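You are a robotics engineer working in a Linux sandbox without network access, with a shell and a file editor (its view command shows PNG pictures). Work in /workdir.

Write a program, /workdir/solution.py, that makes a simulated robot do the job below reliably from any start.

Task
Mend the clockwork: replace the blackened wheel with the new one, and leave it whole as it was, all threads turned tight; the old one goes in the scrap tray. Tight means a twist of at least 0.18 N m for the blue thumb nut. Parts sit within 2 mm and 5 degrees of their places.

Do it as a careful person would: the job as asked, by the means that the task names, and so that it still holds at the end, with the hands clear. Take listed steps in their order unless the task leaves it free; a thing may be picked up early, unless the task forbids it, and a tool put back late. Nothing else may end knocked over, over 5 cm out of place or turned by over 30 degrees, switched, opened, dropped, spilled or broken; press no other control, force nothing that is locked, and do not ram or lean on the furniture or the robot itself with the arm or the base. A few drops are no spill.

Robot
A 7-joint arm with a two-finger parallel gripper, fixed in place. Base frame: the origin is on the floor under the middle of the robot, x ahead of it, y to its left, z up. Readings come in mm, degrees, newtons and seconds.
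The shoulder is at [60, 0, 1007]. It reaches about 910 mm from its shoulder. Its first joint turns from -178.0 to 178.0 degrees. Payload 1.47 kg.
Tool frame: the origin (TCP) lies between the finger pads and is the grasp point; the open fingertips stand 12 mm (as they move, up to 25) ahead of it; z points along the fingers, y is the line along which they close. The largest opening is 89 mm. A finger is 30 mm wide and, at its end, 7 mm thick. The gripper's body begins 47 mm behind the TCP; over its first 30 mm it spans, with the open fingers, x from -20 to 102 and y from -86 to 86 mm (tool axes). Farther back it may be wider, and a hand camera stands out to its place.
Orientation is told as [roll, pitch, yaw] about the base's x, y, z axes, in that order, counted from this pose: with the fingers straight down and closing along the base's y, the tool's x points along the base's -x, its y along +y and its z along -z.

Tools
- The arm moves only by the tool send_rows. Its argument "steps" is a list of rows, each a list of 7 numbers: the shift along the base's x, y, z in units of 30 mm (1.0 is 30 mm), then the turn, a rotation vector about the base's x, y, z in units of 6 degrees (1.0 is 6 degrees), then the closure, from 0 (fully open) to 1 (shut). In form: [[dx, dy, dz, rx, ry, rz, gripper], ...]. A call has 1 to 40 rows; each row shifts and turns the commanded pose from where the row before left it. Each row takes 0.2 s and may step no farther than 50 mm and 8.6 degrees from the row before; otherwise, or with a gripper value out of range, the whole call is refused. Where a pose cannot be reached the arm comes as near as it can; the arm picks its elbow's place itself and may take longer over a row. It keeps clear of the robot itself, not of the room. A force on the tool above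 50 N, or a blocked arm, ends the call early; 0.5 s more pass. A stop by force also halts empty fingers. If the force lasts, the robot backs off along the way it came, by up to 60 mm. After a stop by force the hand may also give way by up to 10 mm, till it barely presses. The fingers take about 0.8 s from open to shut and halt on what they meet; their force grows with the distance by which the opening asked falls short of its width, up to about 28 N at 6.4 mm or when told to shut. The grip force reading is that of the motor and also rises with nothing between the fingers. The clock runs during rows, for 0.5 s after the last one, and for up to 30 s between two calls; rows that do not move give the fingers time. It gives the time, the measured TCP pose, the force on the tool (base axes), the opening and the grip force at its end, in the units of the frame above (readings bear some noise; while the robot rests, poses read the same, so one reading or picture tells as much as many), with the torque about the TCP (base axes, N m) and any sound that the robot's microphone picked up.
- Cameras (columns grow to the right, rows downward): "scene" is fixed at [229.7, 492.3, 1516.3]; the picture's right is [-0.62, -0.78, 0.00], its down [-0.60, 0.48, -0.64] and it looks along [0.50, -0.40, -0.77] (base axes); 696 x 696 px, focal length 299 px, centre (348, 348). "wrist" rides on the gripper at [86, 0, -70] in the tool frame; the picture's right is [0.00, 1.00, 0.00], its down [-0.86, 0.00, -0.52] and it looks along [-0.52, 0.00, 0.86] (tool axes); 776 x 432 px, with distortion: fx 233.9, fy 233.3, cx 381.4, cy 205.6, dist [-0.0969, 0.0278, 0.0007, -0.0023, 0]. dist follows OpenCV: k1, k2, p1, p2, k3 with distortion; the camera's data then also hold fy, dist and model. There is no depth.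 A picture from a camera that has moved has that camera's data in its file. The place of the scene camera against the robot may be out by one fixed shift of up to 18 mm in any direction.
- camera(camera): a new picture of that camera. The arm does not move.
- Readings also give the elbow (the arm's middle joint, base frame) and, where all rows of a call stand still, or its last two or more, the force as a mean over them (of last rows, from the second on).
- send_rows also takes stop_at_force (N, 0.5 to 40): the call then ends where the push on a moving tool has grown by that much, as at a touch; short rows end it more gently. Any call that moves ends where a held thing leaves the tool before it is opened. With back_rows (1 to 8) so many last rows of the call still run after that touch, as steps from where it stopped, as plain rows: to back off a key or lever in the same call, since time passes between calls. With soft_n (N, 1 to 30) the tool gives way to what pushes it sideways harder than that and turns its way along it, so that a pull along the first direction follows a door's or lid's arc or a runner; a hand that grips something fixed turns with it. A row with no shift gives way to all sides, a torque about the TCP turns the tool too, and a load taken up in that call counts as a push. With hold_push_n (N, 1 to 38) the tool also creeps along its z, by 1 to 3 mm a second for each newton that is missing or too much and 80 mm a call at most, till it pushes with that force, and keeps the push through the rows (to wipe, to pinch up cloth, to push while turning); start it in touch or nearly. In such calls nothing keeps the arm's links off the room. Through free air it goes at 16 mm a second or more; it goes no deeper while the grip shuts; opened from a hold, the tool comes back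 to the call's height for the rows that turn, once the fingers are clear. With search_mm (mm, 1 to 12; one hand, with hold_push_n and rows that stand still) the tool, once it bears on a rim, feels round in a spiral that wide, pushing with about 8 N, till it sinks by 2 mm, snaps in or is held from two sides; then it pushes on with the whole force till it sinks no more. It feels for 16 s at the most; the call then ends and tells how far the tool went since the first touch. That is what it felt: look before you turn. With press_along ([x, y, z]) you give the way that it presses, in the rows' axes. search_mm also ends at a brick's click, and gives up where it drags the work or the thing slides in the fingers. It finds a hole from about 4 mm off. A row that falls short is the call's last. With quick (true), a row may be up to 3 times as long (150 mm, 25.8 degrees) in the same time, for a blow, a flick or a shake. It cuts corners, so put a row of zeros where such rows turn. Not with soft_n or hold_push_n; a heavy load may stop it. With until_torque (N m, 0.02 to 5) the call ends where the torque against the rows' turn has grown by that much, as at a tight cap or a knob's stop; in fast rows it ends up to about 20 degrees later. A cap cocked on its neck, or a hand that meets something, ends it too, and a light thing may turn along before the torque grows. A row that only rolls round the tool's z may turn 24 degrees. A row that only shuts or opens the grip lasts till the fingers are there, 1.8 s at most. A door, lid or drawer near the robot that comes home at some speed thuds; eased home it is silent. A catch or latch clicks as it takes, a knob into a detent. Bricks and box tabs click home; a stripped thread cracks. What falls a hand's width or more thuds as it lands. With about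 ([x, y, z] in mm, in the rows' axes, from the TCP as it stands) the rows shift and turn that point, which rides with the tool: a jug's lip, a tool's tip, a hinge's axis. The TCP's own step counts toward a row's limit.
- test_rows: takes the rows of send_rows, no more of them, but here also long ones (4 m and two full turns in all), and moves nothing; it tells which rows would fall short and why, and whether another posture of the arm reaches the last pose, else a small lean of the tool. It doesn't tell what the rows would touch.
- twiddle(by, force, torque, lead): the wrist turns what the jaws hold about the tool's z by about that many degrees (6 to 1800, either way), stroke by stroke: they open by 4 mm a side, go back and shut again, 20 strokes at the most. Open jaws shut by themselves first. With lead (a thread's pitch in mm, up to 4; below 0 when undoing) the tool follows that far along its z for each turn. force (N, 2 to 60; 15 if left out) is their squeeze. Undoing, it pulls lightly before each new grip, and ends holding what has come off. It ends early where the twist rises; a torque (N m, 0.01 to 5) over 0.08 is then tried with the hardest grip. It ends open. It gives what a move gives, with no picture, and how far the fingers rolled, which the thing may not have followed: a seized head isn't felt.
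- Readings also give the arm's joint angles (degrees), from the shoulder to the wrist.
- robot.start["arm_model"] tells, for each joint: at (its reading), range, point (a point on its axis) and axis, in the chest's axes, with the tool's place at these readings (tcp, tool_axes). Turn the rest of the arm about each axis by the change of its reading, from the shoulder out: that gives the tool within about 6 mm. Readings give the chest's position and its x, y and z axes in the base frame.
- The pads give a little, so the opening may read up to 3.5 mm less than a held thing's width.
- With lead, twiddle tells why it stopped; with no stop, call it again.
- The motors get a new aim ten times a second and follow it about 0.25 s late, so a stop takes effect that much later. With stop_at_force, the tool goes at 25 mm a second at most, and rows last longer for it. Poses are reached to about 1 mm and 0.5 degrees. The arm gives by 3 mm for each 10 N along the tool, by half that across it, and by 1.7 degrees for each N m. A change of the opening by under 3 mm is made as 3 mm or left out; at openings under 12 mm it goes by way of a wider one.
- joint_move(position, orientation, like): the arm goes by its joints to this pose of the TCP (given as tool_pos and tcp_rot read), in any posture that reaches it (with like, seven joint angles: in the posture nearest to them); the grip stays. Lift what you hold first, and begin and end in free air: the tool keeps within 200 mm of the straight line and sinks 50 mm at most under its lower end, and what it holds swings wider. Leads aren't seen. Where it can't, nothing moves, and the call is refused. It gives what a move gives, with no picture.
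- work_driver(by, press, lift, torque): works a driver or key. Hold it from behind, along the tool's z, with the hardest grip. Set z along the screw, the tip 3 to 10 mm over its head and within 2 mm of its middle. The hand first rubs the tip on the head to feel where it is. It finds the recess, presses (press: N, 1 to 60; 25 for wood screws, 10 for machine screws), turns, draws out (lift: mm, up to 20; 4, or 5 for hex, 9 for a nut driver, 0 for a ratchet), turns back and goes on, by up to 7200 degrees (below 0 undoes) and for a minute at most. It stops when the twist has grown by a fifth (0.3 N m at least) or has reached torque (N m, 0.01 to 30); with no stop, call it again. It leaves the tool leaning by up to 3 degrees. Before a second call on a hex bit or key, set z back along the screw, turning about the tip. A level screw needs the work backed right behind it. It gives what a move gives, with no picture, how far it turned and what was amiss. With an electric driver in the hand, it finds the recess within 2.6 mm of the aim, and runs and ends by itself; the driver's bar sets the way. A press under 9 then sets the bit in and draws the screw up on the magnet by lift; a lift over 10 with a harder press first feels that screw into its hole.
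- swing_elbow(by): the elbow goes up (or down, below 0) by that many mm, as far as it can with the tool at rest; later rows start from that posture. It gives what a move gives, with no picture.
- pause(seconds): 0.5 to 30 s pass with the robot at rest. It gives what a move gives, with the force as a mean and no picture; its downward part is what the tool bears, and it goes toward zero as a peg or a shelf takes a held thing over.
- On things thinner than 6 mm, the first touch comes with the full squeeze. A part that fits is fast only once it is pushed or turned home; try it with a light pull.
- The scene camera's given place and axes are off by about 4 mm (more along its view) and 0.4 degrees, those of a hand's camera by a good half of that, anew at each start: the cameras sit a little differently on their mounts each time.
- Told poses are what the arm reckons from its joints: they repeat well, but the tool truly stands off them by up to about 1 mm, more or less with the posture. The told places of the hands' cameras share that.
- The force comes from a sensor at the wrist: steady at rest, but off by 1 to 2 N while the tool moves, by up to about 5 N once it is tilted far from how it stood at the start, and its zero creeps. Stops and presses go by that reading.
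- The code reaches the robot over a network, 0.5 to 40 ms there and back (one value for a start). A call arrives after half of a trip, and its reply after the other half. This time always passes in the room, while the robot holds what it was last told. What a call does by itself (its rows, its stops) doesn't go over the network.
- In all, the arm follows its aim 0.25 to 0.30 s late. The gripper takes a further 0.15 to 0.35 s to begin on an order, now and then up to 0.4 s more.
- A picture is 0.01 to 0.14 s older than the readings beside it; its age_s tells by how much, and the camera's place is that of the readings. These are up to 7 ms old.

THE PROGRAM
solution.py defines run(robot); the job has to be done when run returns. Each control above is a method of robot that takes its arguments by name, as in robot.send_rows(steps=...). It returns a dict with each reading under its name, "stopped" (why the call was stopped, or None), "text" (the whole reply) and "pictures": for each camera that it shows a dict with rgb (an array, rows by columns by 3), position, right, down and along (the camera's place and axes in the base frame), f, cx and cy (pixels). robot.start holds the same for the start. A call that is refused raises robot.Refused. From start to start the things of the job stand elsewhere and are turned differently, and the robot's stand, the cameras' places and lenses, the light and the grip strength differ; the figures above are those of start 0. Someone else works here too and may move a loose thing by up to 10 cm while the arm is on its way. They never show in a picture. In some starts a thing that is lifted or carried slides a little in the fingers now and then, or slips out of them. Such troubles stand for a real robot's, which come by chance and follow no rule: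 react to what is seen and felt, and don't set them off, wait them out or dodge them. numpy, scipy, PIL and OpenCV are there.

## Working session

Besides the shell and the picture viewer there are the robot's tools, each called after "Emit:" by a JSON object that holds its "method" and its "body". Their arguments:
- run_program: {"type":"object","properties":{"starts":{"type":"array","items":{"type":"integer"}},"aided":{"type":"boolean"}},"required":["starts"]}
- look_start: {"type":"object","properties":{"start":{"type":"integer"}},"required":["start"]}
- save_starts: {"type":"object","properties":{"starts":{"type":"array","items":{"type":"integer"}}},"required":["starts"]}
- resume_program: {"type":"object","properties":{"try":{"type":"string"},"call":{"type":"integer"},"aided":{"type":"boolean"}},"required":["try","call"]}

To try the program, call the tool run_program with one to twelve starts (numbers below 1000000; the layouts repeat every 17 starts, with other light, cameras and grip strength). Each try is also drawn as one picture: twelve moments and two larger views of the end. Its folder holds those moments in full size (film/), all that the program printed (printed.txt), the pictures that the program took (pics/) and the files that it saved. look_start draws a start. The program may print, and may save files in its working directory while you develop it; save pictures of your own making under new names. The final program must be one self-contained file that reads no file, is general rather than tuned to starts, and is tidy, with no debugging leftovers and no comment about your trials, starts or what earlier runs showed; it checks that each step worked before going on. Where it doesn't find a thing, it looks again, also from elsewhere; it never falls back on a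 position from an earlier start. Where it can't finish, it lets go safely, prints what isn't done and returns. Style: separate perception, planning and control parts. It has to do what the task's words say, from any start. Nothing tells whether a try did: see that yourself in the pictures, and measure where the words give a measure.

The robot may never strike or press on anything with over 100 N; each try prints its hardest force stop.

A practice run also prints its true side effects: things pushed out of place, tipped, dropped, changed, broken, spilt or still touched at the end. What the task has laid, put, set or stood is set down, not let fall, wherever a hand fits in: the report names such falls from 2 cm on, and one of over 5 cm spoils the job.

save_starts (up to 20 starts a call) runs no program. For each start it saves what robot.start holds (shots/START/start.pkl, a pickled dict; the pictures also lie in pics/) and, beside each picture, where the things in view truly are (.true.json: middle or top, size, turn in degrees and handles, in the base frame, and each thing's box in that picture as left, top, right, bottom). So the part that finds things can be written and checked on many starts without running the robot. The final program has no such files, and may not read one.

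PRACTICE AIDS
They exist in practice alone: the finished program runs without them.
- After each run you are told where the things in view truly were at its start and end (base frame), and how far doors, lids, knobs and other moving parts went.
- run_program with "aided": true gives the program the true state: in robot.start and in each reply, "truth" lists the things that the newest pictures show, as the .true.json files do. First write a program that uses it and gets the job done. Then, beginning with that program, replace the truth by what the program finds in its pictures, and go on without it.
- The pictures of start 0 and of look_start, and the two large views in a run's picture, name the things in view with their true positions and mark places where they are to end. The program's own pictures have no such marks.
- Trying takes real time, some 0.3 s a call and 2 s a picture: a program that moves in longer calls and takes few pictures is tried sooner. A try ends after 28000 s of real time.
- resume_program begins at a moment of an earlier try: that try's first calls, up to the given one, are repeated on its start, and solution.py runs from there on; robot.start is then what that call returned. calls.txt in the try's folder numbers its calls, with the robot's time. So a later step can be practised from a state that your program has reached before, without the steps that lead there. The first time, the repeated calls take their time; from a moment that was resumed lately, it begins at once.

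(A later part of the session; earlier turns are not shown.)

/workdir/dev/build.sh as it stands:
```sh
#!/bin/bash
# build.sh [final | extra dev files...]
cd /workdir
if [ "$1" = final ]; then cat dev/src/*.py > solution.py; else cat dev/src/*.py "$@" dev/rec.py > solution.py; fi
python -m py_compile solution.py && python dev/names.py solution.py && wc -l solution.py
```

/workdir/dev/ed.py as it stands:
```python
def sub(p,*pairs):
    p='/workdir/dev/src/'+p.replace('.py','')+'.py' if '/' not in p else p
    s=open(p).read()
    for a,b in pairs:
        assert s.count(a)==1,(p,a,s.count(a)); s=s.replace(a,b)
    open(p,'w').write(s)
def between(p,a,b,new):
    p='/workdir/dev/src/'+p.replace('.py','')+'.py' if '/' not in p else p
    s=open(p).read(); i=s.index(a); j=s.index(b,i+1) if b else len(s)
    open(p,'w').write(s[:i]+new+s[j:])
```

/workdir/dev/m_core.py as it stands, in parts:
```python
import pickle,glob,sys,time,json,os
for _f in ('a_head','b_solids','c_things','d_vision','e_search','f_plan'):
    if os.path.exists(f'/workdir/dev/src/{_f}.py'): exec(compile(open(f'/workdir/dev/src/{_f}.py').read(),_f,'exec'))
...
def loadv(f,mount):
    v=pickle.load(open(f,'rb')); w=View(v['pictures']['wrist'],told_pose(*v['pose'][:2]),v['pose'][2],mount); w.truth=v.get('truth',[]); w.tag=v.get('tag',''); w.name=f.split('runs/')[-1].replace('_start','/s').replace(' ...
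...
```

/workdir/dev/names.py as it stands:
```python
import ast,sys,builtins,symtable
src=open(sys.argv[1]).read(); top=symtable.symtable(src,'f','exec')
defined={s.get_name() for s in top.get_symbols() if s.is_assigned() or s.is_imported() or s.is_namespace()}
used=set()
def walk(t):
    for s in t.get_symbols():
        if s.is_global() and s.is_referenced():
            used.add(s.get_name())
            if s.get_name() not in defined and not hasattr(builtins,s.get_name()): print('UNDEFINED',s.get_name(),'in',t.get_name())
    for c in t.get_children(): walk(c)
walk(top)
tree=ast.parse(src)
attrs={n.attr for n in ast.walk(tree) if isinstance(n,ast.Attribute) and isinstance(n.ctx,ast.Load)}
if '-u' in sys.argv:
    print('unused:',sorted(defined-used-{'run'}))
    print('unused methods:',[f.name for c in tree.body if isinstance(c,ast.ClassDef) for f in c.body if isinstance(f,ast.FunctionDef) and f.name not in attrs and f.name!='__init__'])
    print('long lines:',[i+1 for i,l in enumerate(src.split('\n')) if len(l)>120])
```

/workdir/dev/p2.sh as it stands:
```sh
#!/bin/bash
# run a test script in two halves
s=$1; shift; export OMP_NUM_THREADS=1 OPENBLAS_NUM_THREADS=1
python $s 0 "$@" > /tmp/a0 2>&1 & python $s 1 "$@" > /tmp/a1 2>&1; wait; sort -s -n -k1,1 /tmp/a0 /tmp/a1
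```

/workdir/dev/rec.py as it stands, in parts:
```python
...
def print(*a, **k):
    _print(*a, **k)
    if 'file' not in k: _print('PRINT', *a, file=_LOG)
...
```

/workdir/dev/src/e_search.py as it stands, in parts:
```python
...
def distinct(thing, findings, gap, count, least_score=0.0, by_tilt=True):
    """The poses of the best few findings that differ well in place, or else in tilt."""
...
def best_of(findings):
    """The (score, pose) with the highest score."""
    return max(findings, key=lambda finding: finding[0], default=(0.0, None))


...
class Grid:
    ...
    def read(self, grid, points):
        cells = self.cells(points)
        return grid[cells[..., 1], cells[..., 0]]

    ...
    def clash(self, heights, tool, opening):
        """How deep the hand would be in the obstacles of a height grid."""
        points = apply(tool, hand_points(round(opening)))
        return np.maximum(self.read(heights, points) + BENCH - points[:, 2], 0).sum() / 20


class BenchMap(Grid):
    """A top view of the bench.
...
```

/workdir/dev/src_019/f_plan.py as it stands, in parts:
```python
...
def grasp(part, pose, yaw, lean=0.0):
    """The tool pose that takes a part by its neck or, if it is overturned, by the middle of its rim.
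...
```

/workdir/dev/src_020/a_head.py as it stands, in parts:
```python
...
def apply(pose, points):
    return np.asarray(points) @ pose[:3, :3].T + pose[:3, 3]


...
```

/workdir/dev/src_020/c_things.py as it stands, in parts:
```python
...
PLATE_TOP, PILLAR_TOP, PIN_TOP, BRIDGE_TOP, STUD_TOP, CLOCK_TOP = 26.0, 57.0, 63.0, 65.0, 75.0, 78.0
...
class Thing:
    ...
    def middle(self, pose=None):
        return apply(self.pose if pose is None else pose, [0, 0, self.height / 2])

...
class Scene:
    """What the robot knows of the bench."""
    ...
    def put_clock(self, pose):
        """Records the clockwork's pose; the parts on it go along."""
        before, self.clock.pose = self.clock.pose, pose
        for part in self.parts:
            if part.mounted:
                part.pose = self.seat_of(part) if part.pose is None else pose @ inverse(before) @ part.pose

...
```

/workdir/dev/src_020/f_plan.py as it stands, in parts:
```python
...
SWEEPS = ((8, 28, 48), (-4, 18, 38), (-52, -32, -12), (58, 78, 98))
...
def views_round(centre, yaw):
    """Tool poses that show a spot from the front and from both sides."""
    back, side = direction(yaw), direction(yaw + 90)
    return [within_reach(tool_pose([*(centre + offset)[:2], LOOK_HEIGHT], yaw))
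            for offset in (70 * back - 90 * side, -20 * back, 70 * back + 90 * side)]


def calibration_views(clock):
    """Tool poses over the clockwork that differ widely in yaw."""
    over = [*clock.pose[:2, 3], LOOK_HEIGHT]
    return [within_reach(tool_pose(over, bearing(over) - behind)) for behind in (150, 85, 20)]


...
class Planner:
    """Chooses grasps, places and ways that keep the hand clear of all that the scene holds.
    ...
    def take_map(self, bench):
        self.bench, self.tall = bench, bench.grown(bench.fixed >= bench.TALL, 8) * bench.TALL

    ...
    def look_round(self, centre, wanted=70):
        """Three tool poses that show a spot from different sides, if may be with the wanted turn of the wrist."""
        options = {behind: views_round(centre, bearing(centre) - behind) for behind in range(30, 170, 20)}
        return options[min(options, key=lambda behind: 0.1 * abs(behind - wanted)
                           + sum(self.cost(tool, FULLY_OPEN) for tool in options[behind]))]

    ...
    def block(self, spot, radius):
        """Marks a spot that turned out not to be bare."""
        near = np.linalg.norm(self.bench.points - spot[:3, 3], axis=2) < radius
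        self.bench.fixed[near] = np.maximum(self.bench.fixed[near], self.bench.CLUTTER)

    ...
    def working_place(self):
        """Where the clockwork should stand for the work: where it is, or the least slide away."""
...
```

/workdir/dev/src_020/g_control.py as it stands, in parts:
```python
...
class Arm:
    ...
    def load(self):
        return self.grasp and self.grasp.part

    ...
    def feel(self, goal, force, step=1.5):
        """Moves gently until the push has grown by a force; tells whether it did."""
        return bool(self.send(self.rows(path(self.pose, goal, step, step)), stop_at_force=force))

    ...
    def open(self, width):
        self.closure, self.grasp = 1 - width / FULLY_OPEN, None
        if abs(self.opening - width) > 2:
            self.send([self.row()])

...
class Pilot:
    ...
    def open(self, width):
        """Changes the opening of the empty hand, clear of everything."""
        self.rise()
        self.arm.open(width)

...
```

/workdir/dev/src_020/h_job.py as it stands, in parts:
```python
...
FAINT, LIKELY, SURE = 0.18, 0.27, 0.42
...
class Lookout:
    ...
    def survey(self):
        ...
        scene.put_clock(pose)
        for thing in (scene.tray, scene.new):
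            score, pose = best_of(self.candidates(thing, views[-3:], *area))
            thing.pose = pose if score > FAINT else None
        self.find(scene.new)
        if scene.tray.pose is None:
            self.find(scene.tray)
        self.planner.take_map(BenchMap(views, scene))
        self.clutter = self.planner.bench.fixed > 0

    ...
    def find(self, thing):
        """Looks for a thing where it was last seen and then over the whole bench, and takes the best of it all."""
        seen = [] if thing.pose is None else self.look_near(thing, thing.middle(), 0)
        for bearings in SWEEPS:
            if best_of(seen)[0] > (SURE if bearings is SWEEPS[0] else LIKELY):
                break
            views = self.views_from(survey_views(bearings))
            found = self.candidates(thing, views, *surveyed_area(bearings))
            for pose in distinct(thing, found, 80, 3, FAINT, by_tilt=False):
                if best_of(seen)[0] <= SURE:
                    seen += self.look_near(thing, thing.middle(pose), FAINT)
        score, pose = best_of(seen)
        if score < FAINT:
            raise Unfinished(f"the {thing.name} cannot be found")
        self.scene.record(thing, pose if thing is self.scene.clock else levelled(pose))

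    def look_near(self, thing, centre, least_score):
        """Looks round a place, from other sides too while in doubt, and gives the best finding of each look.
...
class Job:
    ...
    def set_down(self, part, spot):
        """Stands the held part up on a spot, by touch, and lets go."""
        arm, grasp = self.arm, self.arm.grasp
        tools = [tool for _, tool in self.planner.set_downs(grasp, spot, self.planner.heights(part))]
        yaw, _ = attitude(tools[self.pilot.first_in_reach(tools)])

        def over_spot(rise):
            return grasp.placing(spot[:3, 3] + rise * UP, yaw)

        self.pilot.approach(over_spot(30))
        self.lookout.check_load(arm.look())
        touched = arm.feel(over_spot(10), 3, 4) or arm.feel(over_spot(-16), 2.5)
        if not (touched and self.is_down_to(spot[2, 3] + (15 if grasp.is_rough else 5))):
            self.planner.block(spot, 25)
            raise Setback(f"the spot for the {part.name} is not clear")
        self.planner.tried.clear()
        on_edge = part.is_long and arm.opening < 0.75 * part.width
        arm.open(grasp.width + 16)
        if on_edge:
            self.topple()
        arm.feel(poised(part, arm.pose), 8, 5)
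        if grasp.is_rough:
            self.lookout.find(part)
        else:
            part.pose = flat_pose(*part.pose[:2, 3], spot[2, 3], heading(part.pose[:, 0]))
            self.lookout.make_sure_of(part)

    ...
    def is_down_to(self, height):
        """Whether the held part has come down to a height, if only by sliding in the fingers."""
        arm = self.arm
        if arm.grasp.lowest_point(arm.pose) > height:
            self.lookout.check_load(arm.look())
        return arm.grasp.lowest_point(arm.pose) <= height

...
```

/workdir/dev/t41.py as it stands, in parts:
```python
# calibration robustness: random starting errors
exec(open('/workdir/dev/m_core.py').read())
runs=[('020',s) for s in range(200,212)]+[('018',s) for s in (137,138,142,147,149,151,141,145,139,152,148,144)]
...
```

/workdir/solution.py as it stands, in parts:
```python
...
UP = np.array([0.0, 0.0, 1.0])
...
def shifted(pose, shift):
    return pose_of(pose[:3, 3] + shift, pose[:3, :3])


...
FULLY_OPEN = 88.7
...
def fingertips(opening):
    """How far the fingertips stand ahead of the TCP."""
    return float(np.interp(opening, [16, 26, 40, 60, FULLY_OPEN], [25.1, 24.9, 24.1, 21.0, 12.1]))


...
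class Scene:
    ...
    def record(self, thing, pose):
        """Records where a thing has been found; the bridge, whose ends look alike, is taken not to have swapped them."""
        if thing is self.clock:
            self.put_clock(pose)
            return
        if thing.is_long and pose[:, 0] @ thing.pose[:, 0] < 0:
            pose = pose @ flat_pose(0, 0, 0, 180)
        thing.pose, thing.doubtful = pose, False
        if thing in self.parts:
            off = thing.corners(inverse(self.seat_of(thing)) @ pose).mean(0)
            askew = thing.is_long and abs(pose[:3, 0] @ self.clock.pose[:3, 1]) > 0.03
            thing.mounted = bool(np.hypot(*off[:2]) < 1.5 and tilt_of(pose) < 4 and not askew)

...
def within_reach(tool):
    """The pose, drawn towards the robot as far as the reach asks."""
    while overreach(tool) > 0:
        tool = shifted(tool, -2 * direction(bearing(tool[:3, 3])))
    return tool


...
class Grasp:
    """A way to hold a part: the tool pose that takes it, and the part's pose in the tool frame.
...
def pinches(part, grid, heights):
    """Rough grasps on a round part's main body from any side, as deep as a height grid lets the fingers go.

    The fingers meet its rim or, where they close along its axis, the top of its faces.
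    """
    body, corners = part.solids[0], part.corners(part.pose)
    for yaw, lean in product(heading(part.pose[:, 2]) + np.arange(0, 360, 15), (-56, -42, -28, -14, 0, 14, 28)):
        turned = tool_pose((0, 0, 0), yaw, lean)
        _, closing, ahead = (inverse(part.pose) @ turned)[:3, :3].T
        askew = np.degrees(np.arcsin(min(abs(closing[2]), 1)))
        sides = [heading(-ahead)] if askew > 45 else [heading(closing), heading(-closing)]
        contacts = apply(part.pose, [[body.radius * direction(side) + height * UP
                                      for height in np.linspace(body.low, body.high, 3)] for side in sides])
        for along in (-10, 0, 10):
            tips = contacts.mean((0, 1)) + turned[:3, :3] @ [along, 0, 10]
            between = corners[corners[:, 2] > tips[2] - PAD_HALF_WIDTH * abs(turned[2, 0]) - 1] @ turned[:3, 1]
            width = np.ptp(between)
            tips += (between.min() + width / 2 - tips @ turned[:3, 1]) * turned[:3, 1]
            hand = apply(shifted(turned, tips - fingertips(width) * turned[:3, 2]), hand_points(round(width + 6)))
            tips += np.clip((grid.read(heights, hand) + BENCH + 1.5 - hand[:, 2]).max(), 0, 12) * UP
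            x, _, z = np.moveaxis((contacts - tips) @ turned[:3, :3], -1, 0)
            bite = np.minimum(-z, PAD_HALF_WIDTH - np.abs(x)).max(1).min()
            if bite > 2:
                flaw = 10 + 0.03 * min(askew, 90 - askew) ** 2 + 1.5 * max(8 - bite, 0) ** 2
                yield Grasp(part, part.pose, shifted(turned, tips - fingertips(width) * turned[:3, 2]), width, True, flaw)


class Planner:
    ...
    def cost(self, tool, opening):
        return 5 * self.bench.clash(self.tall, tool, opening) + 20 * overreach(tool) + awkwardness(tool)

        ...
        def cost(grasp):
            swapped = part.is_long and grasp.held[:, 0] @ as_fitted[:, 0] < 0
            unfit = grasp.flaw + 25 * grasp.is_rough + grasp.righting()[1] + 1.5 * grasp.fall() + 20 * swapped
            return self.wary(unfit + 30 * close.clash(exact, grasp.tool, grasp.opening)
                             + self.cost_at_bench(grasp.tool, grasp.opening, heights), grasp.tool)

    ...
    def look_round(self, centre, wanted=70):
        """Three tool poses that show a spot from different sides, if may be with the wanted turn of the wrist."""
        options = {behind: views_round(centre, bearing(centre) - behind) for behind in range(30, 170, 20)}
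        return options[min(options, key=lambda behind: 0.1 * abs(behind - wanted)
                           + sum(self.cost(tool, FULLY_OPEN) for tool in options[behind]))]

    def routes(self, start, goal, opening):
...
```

```bash
cd /workdir; cat dev/t38.py | head -40; cat dev/mock.py | head -120; cat dev/t14.py
```

```text
# offline grasp planning on the drop cases
exec(open('/workdir/dev/m_case.py').read())
sel=[int(a) for a in sys.argv[2:]] or range(len(CASES))
for i in list(sel)[int(sys.argv[1])::2]:
    c=CASES[i]
    if c['pose'] is None: continue
    S,th,F,Lt=load_case(c); p=c['pose']
    if th.is_long and tilt_of(p)>90: p=nudged(p,[0,0,8,180,0,0])
    th.pose,th.mounted=levelled(p),False; P=Planner(S); P.take_map(bench_of(c['run'],c['start'])); t0=time.time()
    G=P.grasps(th); g=G[0]; dt=time.time()-t0
    close=Grid(th.middle(),260,1.0); exact=close.grown(close.draw([(t,t.pose) for t in S.things(th)]),2)
    print(label(i,c),'| %s w%.0f o%.0f flaw%.0f'%('rough' if g.is_rough else 'SQUARE',g.width,g.opening,g.flaw),'lean %.0f'%attitude(g.tool)[1],'right %.0f left %.0f'%g.righting(),'fall %.0f'%g.fall(),'exact %.1f map %.0f cost %.0f'%(close.clash(exact,g.tool,g.opening),P.bench.clash(P.heights(th),g.tool,g.opening),P.cost(g.tool,g.opening)),'%.0fs'%dt,flush=True)
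"""Offline logic test: perfect arm, toy physics, perception stubbed by truth. usage: mock.py layout seed [trouble]"""
import sys,os,pickle,glob,copy
os.makedirs('/tmp/mock',exist_ok=True); os.chdir('/tmp/mock')
src=open('/workdir/solution.py').read(); cut=src.find('# ---- DEV recorder')
exec(compile(src[:cut] if cut>0 else src,'solution.py','exec'))
L=int(sys.argv[1]); rng=np.random.default_rng(int(sys.argv[2])); TROUBLE=float(sys.argv[3]) if len(sys.argv)>3 else 0
D=pickle.load(open('/workdir/dev/d13.pkl','rb'))[L]; PK=[pickle.load(open(f'/workdir/runs/011_start{L}/v00{i}.pkl','rb')) for i in range(3)]
W=Scene(); W.put_clock(D[0]); W.tray.pose=flat_pose(*D[1][:2,3],780,heading(D[1][:,0])); W.new.pose=D[2].copy(); W.new.pose[2,3]=780
for n in W.nuts: n.thread=-0.02
twin=lambda t:[x for x in (W.clock,W.tray,*W.parts) if x.name==t.name][0]
def right_way_up(n,p,v): return p
def search(thing,views,centre,radius,known=(),aloft=False,count=6):
    w=twin(thing); return [(0.6,w.pose.copy())] if np.abs(w.pose[:2,3]-centre[:2]).max()<radius else []
def calibrate(p,v): return 0.7,W.clock.pose.copy()
def track_clock(s,v): return (0.7,W.clock.pose.copy()) if np.linalg.norm(s.clock.pose[:2,3]-W.clock.pose[:2,3])<6 else (0.1,s.clock.pose)
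def on_its_pin(s,p,v): return (0.6,twin(p).pose.copy()) if twin(p).mounted else (0.1,s.seat_of(p))
def confirm(s,t,v): return (0.6,twin(t).pose.copy()) if np.linalg.norm(twin(t).middle()-t.middle())<5 else (0.1,t.pose)
def in_hand(p,v): return 0.6,twin(p).pose.copy()
def refine(t,p,*a,**k): return 0.6,twin(t).pose.copy()
def match(*a,**k): return 0.5
def floor(p):
    seat=W.seat_of(p)
    if np.linalg.norm(p.pose[:2,3]-seat[:2,3])<2: return seat[2,3]+(6.0 if p in W.nuts else 0),True
    return 780+4*(np.linalg.norm(p.pose[:2,3]-W.tray.pose[:2,3])<30),False
class Robot:
    class Refused(Exception): pass
    def __init__(s): s.T=tool_pose([430,50,1100],0); s.op=88.7; s.p=None; s.t=0; s.tz=0; s.k=0; s.start=dict(s.reply(),pictures=PK[0]['pictures'])
    def reply(s,st=None):
        return dict(time=round(s.t,1),tool_pos=s.T[:3,3].round(2).tolist(),tcp_rot=Rotation.from_matrix(s.T[:3,:3]@FINGERS_DOWN).as_euler('xyz',degrees=True).round(2).tolist(),opening=s.op,ft_torque=[0,0,s.tz],stopped=st,force=[0,0,0],finger_force=0,text='',**{'joint angles':[0]*7})
    def camera(s,camera):
        s.k+=1; return dict(pictures=PK[min(s.k-1,2)]['pictures'],truth=[dict(name=x.name,centre=x.middle().tolist(),tilt=round(tilt_of(x.pose)),yaw=heading(x.pose[:,0])) for x in W.things()])
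    def pause(s,seconds): return s.reply()
    def test_rows(s,steps): return dict(text='ok')
    def joint_move(s,position,orientation,like): s.T=pose_of(position,Rotation.from_euler('xyz',orientation,degrees=True).as_matrix()@FINGERS_DOWN); return s.reply()
    def scatter(s,p):
        tilt=p.rests[rng.integers(len(p.rests))]; z=-p.underside(pose_of(rotation=turn((tilt,0,0))))*(tilt>0); xy=np.array([520,200])+rng.uniform(-40,40,2)
        p.pose=pose_of((*xy,780+z),turn(rng.uniform(0,360)*UP)@turn((tilt,0,0))); p.mounted=False
    def send_rows(s,steps,**o):
        assert 1<=len(steps)<=40; s.t+=0.5; s.tz=0
        for r in steps:
            d,w=np.array(r[:3])*30,np.array(r[3:6])*6; s.t+=0.2
            assert np.linalg.norm(d)<=50 and 0<=r[6]<=1 and (np.linalg.norm(w)<=8.6 or (abs(w[2])<=24.001 and np.hypot(*w[:2])<1e-6 and tilt_of(s.T)>177)),r
            if r[6]==1 and s.p is None and s.op>0:
                def within(p):
                    c=p.corners(p.pose); c=np.linspace(c[:4],c[4:],60).reshape(-1,3) if p.is_long else np.concatenate([np.linspace(*apply(p.pose,so.corners()).reshape(2,-1,3),8).reshape(-1,3) for so in p.solids])
                    c=apply(inverse(s.T),c); return c[(abs(c[:,0])<15)&(c[:,2]<fingertips(s.op))&(abs(c[:,1])<s.op/2),1]
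                near=sorted([p for p in W.parts if len(within(p))],key=lambda p:-len(within(p))); s.p=near[0] if near else None; s.op=float(np.ptp(within(s.p))) if near else 0
                if s.p and tilt_of(s.p.pose)>4: print('   grip',s.p.name,round(tilt_of(s.p.pose)),'lean',round(attitude(s.T)[1]),'w',round(s.op,1))
            elif r[6]<1 and s.p and not s.p.mounted and '_D' in globals() and s.p.underside(s.p.pose)>865: s.scatter(s.p); s.p=None; s.op=(1-r[6])*88.7
            elif r[6]<1:
                if s.p and not s.p.mounted:
                    z,on=floor(s.p); q=s.p; gap=q.underside(q.pose)-z; tl=tilt_of(q.pose); assert gap<(18 if tl>4 else 3),('dropped',gap); q.pose=at_rest(q,q.pose) if tl>0.5 else q.pose; q.pose[2,3]+=z-q.underside(q.pose)+0.3*q.is_long; s.p.mounted=on
                    if tl>4: print('   tumble',round(tl),'->',round(tilt_of(q.pose)),'gap',round(gap,1),'lean',round(attitude(s.T)[1]))
                    if on and s.p in W.nuts: s.p.thread=6.0
                s.p=None; s.op=(1-r[6])*88.7
            T=pose_of(s.T[:3,3]+d,turn(w)@s.T[:3,:3]); p=s.p
            assert overreach(T)<10,('reach',T[:3,3]); assert 2<bearing(T[:3,3])-attitude(T)[0]<350
            if p in W.nuts and 'hold_push_n' in o and not p.mounted and floor(p)[1]: p.mounted=True; p.thread=6.0
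            if p and p.mounted and p in W.nuts:
                if abs(w[2])>0.5:
                    p.thread=min(p.thread+w[2]/360,6.0); s.tz=max(0,-p.thread*360*0.015)
                    if p.thread<-0.08: p.thread=-0.08
                    p.pose=shifted(W.seat_of(p),p.thread*UP); s.T=T
                    if s.tz>o.get('until_torque',9): return s.reply('torque')
                    continue
                if d[2]>1.5 and p.thread<5.85: s.T=shifted(s.T,UP); return s.reply('force')
                if d[2]>1.5: p.mounted=False
                else: s.T=T; continue
            if p is W.bridge and p.mounted and all(n.mounted for n in W.nuts): W.put_clock(T@inverse(s.T)@W.clock.pose)
            elif p:
                p.mounted=False; p.pose=T@inverse(s.T)@p.pose; z,on=floor(p)
                u=Grasp(p,p.pose,T,s.op).lowest_point(T)
                if u<z-0.01 and d[2]<0:
                    s.T=shifted(T,(z-u)*UP); p.pose[2,3]+=z-u; return s.reply('force')
                if p.pose[2,3]>800 and rng.random()<TROUBLE:
                    s.T=T; s.p=None; s.op=0; s.scatter(p); return s.reply('the held thing left the tool')
            elif tilt_of(W.bridge.pose)>45 and np.linalg.norm(apply(T,[0,0,25])-W.bridge.middle())<20 and abs(d@T[:3,1])>0.8 and s.op<30:
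                print('   toppled'); W.bridge.pose=flat_pose(*(W.bridge.middle()+12*T[:3,1])[:2],780,heading(W.bridge.pose[:,0]))
            elif rng.random()<TROUBLE/4:
                q=[x for x in W.parts if not x.mounted and x is not W.old]
                if q: s.scatter(q[rng.integers(len(q))])
            s.T=T
        return s.reply()
if cut>0: exec(compile(src[cut:],'rec','exec'))
R=Robot(); run(R)
print('END t',round(R.t),[(p.name[:6],p.mounted) for p in W.parts if p.mounted==(p is W.old)],W.is_in_tray(W.old),[round(n.thread*360) for n in W.nuts],(W.clock.pose-D[0])[:2,3].round(1))
__name__='x'; exec(open('/workdir/dev/t13.py').read().replace('M=scene.bench','M=scene.benchmap'))
D=pickle.load(open('/workdir/dev/d13.pkl','rb'))
for s in D:
    mount=np.zeros(6)
    V=[loadv(f'/workdir/runs/011_start{s}/v00{i}.pkl',mount) for i in range(3)]
    scene=Scene(); scene.put_clock(D[s][0]); scene.tray.pose,scene.new.pose=D[s][1:]
    P=Planner(scene); scene.benchmap=BenchMap(V,scene); P.take_map(scene.benchmap); t=time.time()
    W=P.working_place(); t1=time.time(); scene.put_clock(W)
    for part in (scene.bridge,scene.copper,scene.silver,*scene.nuts): P.reserve(part,upright_hold(part))
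    t2=time.time()
    print(s,'pins inland',[int(P.bench.read(P.bench.inland,scene.seat_of(p)[:3,3])) for p in (*scene.nuts,scene.new,scene.silver)],'spots',[int(P.bench.read(P.bench.inland,sp[:3,3])) for sp in P.spots.values()],
      'cost',[round(float(P.set_downs(p,upright_hold(p),sp,P.heights(p))[0][0]),1) for p,sp in P.spots.items()],round(t1-t,1),round(t2-t1,1))
    ims.append(picture(V,scene,[([(scene.clock,W)],(255,255,255)),(list(P.spots.items()),(0,255,255))])[40:360,60:580])
mont(ims,3)
```

View /workdir/start0/pics/000_scene.png

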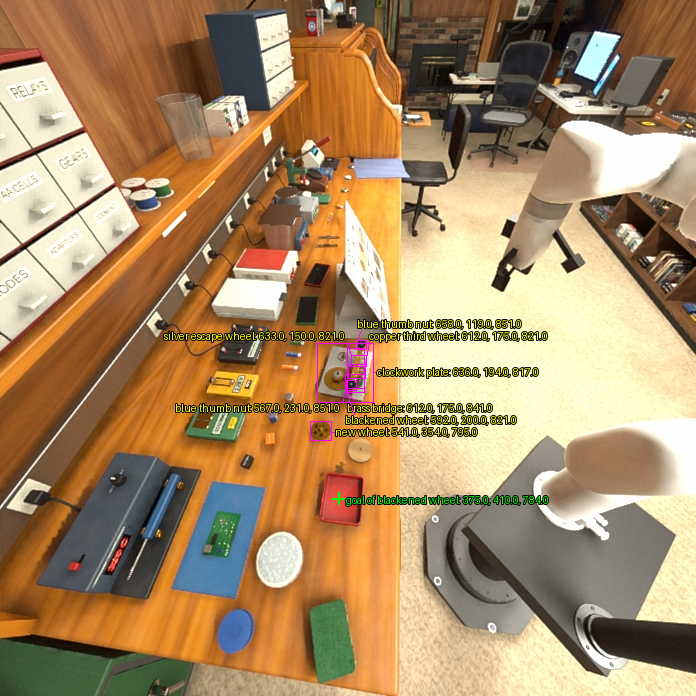

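```bash
cd /workdir; cat > /tmp/e1.py <<'EOF'
exec(open('/workdir/dev/ed.py').read())
sub('f_plan',('(70 * back - 90 * side, -20 * back, 70 * back + 90 * side)','(45 * back - 90 * side, -20 * back, 45 * back + 90 * side)'))
sub('h_job',('self.clutter = self.planner.bench.fixed > 0','self.clutter = (self.planner.bench.fixed > 0) | (self.planner.bench.inland < 12)'),
('''            for pose in distinct(thing, found, 80, 3, FAINT, by_tilt=False):
                if best_of(seen)[0] <= SURE:
                    seen += self.look_near(thing, thing.middle(pose), FAINT)
''','''            places = [thing.middle(pose) for pose in distinct(thing, found, 80, 3, FAINT, by_tilt=False)]
            if bearings is SWEEPS[0] and isinstance(thing, Part):
                places += list(apply(self.scene.clock.pose, list(product((-60, 60), (-20, 80), [PLATE_TOP]))))
            for place in places:
                if best_of(seen)[0] <= SURE:
                    seen += self.look_near(thing, place, FAINT)
'''),
('"""Looks for a thing where it was last seen and then over the whole bench, and takes the best of it all."""','"""Looks for a thing where it was last seen, over the bench and on the clockwork, and takes the best."""'),
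('''        touched = arm.feel(over_spot(10), 3, 4) or arm.feel(over_spot(-16), 2.5)
        if not (touched and self.is_down_to(spot[2, 3] + (15 if grasp.is_rough else 5))):
            self.planner.block(spot, 25)
''','''        for force in (2.5, 4):
            touched = arm.feel(over_spot(10), force + 0.5, 4) or arm.feel(over_spot(-16), force)
            if touched and self.is_down_to(spot[2, 3] + (15 if grasp.is_rough else 5)):
                break
        else:
            self.planner.block(spot, 25)
'''))
EOF
python /tmp/e1.py
cat > dev/t42.py <<'EOF'
exec(open('/workdir/dev/m_core.py').read())
D=pickle.load(open('/workdir/dev/d13.pkl','rb'))
for s in list(D)[int(sys.argv[1])::2]:
    mount=np.zeros(6)
    V=[loadv(f'/workdir/runs/011_start{s}/v00{i}.pkl',mount) for i in range(3)]
    scene=Scene(); scene.put_clock(D[s][0]); scene.tray.pose,scene.new.pose=D[s][1:]
    P=Planner(scene); P.take_map(BenchMap(V,scene))
    f=lambda c:[[round(float(P.bench.clash(P.tall,t,88.7))) for t in P.look_round(c,w)] for w in (70,130)]
    print(s,'new',f(scene.new.middle()),'tray',f(scene.tray.middle()),'cal',[round(float(P.bench.clash(P.tall,t,88.7))) for t in calibration_views(scene.clock)],end=' ')
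    scene.put_clock(P.working_place())
    print('clock',f(scene.clock.middle()),[max(f(p)[0]) for p in apply(scene.clock.pose, list(product((-60, 60), (-20, 80), [PLATE_TOP])))])
EOF
dev/p2.sh dev/t42.py
```

```text
1 new [[0, 0, 0], [0, 0, 0]] tray [[0, 0, 0], [0, 0, 0]] cal [0, 0, 0] clock [[0, 0, 0], [0, 0, 0]] [0, 0, 0, 0]
2 new [[0, 0, 0], [0, 0, 0]] tray [[0, 0, 0], [0, 0, 0]] cal [0, 0, 0] clock [[0, 0, 0], [0, 0, 0]] [0, 0, 0, 0]
3 new [[0, 0, 0], [0, 0, 0]] tray [[0, 0, 22], [0, 22, 0]] cal [0, 0, 0] clock [[0, 0, 0], [0, 0, 0]] [0, 0, 0, 0]
5 new [[0, 0, 0], [0, 0, 0]] tray [[0, 0, 0], [0, 0, 0]] cal [0, 0, 0] clock [[0, 0, 0], [0, 0, 0]] [0, 0, 0, 0]
9 new [[0, 0, 0], [0, 0, 0]] tray [[0, 0, 0], [0, 0, 0]] cal [0, 0, 0] clock [[0, 0, 0], [0, 0, 0]] [0, 0, 0, 0]
12 new [[0, 0, 0], [0, 0, 0]] tray [[0, 0, 0], [0, 0, 0]] cal [0, 0, 0] clock [[0, 0, 0], [0, 0, 0]] [0, 0, 0, 0]
13 new [[0, 0, 0], [0, 0, 0]] tray [[0, 0, 0], [0, 0, 0]] cal [0, 0, 0] clock [[0, 0, 0], [0, 0, 0]] [0, 0, 0, 0]
15 new [[0, 0, 0], [0, 0, 0]] tray [[0, 0, 0], [0, 0, 0]] cal [0, 0, 0] clock [[0, 0, 0], [0, 0, 0]] [0, 0, 0, 0]
16 new [[0, 0, 0], [0, 0, 0]] tray [[0, 0, 11], [0, 0, 11]] cal [0, 0, 0] clock [[0, 0, 0], [0, 0, 0]] [0, 0, 0, 0]
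```

```bash
cd /workdir; diff -r dev/src_020 dev/src | head -90
```

```text
diff -r dev/src_020/e_search.py dev/src/e_search.py
185,189c185,196
< def calibrate(pose, views):
<     """Fits the whole clockwork together with the camera's mount."""
<     solids = clockwork(True).solids
<     pose = fit(solids, pose, views, [8, 8, 0, 0, 0, 4], (9, 7, 5, 4, 3, 2, 2, 2), mount_freedom=[2.5] * 3 + [0.3] * 3)
<     return match(solids, pose, views), pose
---
> def calibrate(rough, views):
>     """Fits the whole clockwork together with the camera's mount, from several starts round a rough pose."""
>     solids, mount, fits = clockwork(True).solids, views[0].mount, []
>     for x, y in sorted(product(range(-10, 11, 5), repeat=2), key=np.linalg.norm):
>         if len(fits) >= 9 and best_of(fits)[0] > 0.65:
>             break
>         mount[:] = 0
>         pose = fit(solids, nudged(rough, [x, y, 0, 0, 0, 0]), views, [8, 8, 0, 0, 0, 4], (9, 7, 5, 4, 3, 2, 2, 2),
>                    mount_freedom=[2.5] * 3 + [0.3] * 3)
>         fits.append((match(solids, pose, views), pose, mount.copy()))
>     score, pose, mount[:] = best_of(fits)
>     return score, pose
diff -r dev/src_020/f_plan.py dev/src/f_plan.py
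83c83
<             for offset in (70 * back - 90 * side, -20 * back, 70 * back + 90 * side)]
---
>             for offset in (45 * back - 90 * side, -20 * back, 45 * back + 90 * side)]
diff -r dev/src_020/h_job.py dev/src/h_job.py
55c55
<         self.clutter = self.planner.bench.fixed > 0
---
>         self.clutter = (self.planner.bench.fixed > 0) | (self.planner.bench.inland < 12)
67c67
<         """Looks for a thing where it was last seen and then over the whole bench, and takes the best of it all."""
---
>         """Looks for a thing where it was last seen, over the bench and on the clockwork, and takes the best."""
74c74,77
<             for pose in distinct(thing, found, 80, 3, FAINT, by_tilt=False):
---
>             places = [thing.middle(pose) for pose in distinct(thing, found, 80, 3, FAINT, by_tilt=False)]
>             if bearings is SWEEPS[0] and isinstance(thing, Part):
>                 places += list(apply(self.scene.clock.pose, list(product((-60, 60), (-20, 80), [PLATE_TOP]))))
>             for place in places:
76c79
<                     seen += self.look_near(thing, thing.middle(pose), FAINT)
---
>                     seen += self.look_near(thing, place, FAINT)
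276,277c279,283
<         touched = arm.feel(over_spot(10), 3, 4) or arm.feel(over_spot(-16), 2.5)
<         if not (touched and self.is_down_to(spot[2, 3] + (15 if grasp.is_rough else 5))):
---
>         for force in (2.5, 4):
>             touched = arm.feel(over_spot(10), force + 0.5, 4) or arm.feel(over_spot(-16), force)
>             if touched and self.is_down_to(spot[2, 3] + (15 if grasp.is_rough else 5)):
>                 break
>         else:
```

```bash
cd /workdir; cat > /tmp/e1.py <<'EOF'
exec(open('/workdir/dev/ed.py').read())
sub('f_plan',('''        return options[min(options, key=lambda behind: 0.1 * abs(behind - wanted)
                           + sum(self.cost(tool, FULLY_OPEN) for tool in options[behind]))]
''','''        best = min(options, key=lambda behind: 0.1 * abs(behind - wanted)
                   + sum(self.cost(tool, FULLY_OPEN) for tool in options[behind]))
        return [self.over_tall_things(tool) for tool in options[best]]

    def over_tall_things(self, tool):
        """A tool pose, raised for as long as the open hand would be well into something tall."""
        while self.bench.clash(self.tall, tool, FULLY_OPEN) > 25:
            tool = within_reach(shifted(tool, 10 * UP))
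        return tool
'''),
('''                yield Grasp(part, part.pose, shifted(turned, tips - fingertips(width) * turned[:3, 2]), width, True, flaw)
''','''                tool = shifted(turned, tips - fingertips(width) * turned[:3, 2])
                yield Grasp(part, part.pose, tool, width, True, flaw)
'''))
sub('c_things',('"""Records where a thing has been found; the bridge, whose ends look alike, is taken not to have swapped them."""','"""Records where a thing was found; the bridge, whose ends look alike, is taken not to have swapped them."""'))
EOF
python /tmp/e1.py; dev/build.sh final; awk 'length>120' solution.py; python dev/names.py solution.py -u
(python dev/mock.py 3 1 0.003 | tail -4) & (sleep 2; python dev/mock.py 16 2 0.003 | tail -4); wait
```

```text
1980 solution.py
unused: []
unused methods: []
long lines: []
   tumble 6 -> 0 gap 9.2 lean -56
The second thumb nut took a twist of 0.45 N m.
The clockwork is mended, and the blackened wheel lies in the scrap tray.
END t 706 [] True [-29, -29] [ 0. -0.]
The first thumb nut took a twist of 0.45 N m.
The second thumb nut took a twist of 0.45 N m.
The clockwork is mended, and the blackened wheel lies in the scrap tray.
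END t 935 [] True [-29, -29] [-0. -0.]
```

```bash
cd /workdir; cp -r dev/src dev/src_021; dev/build.sh
```

```text
2064 solution.py
```

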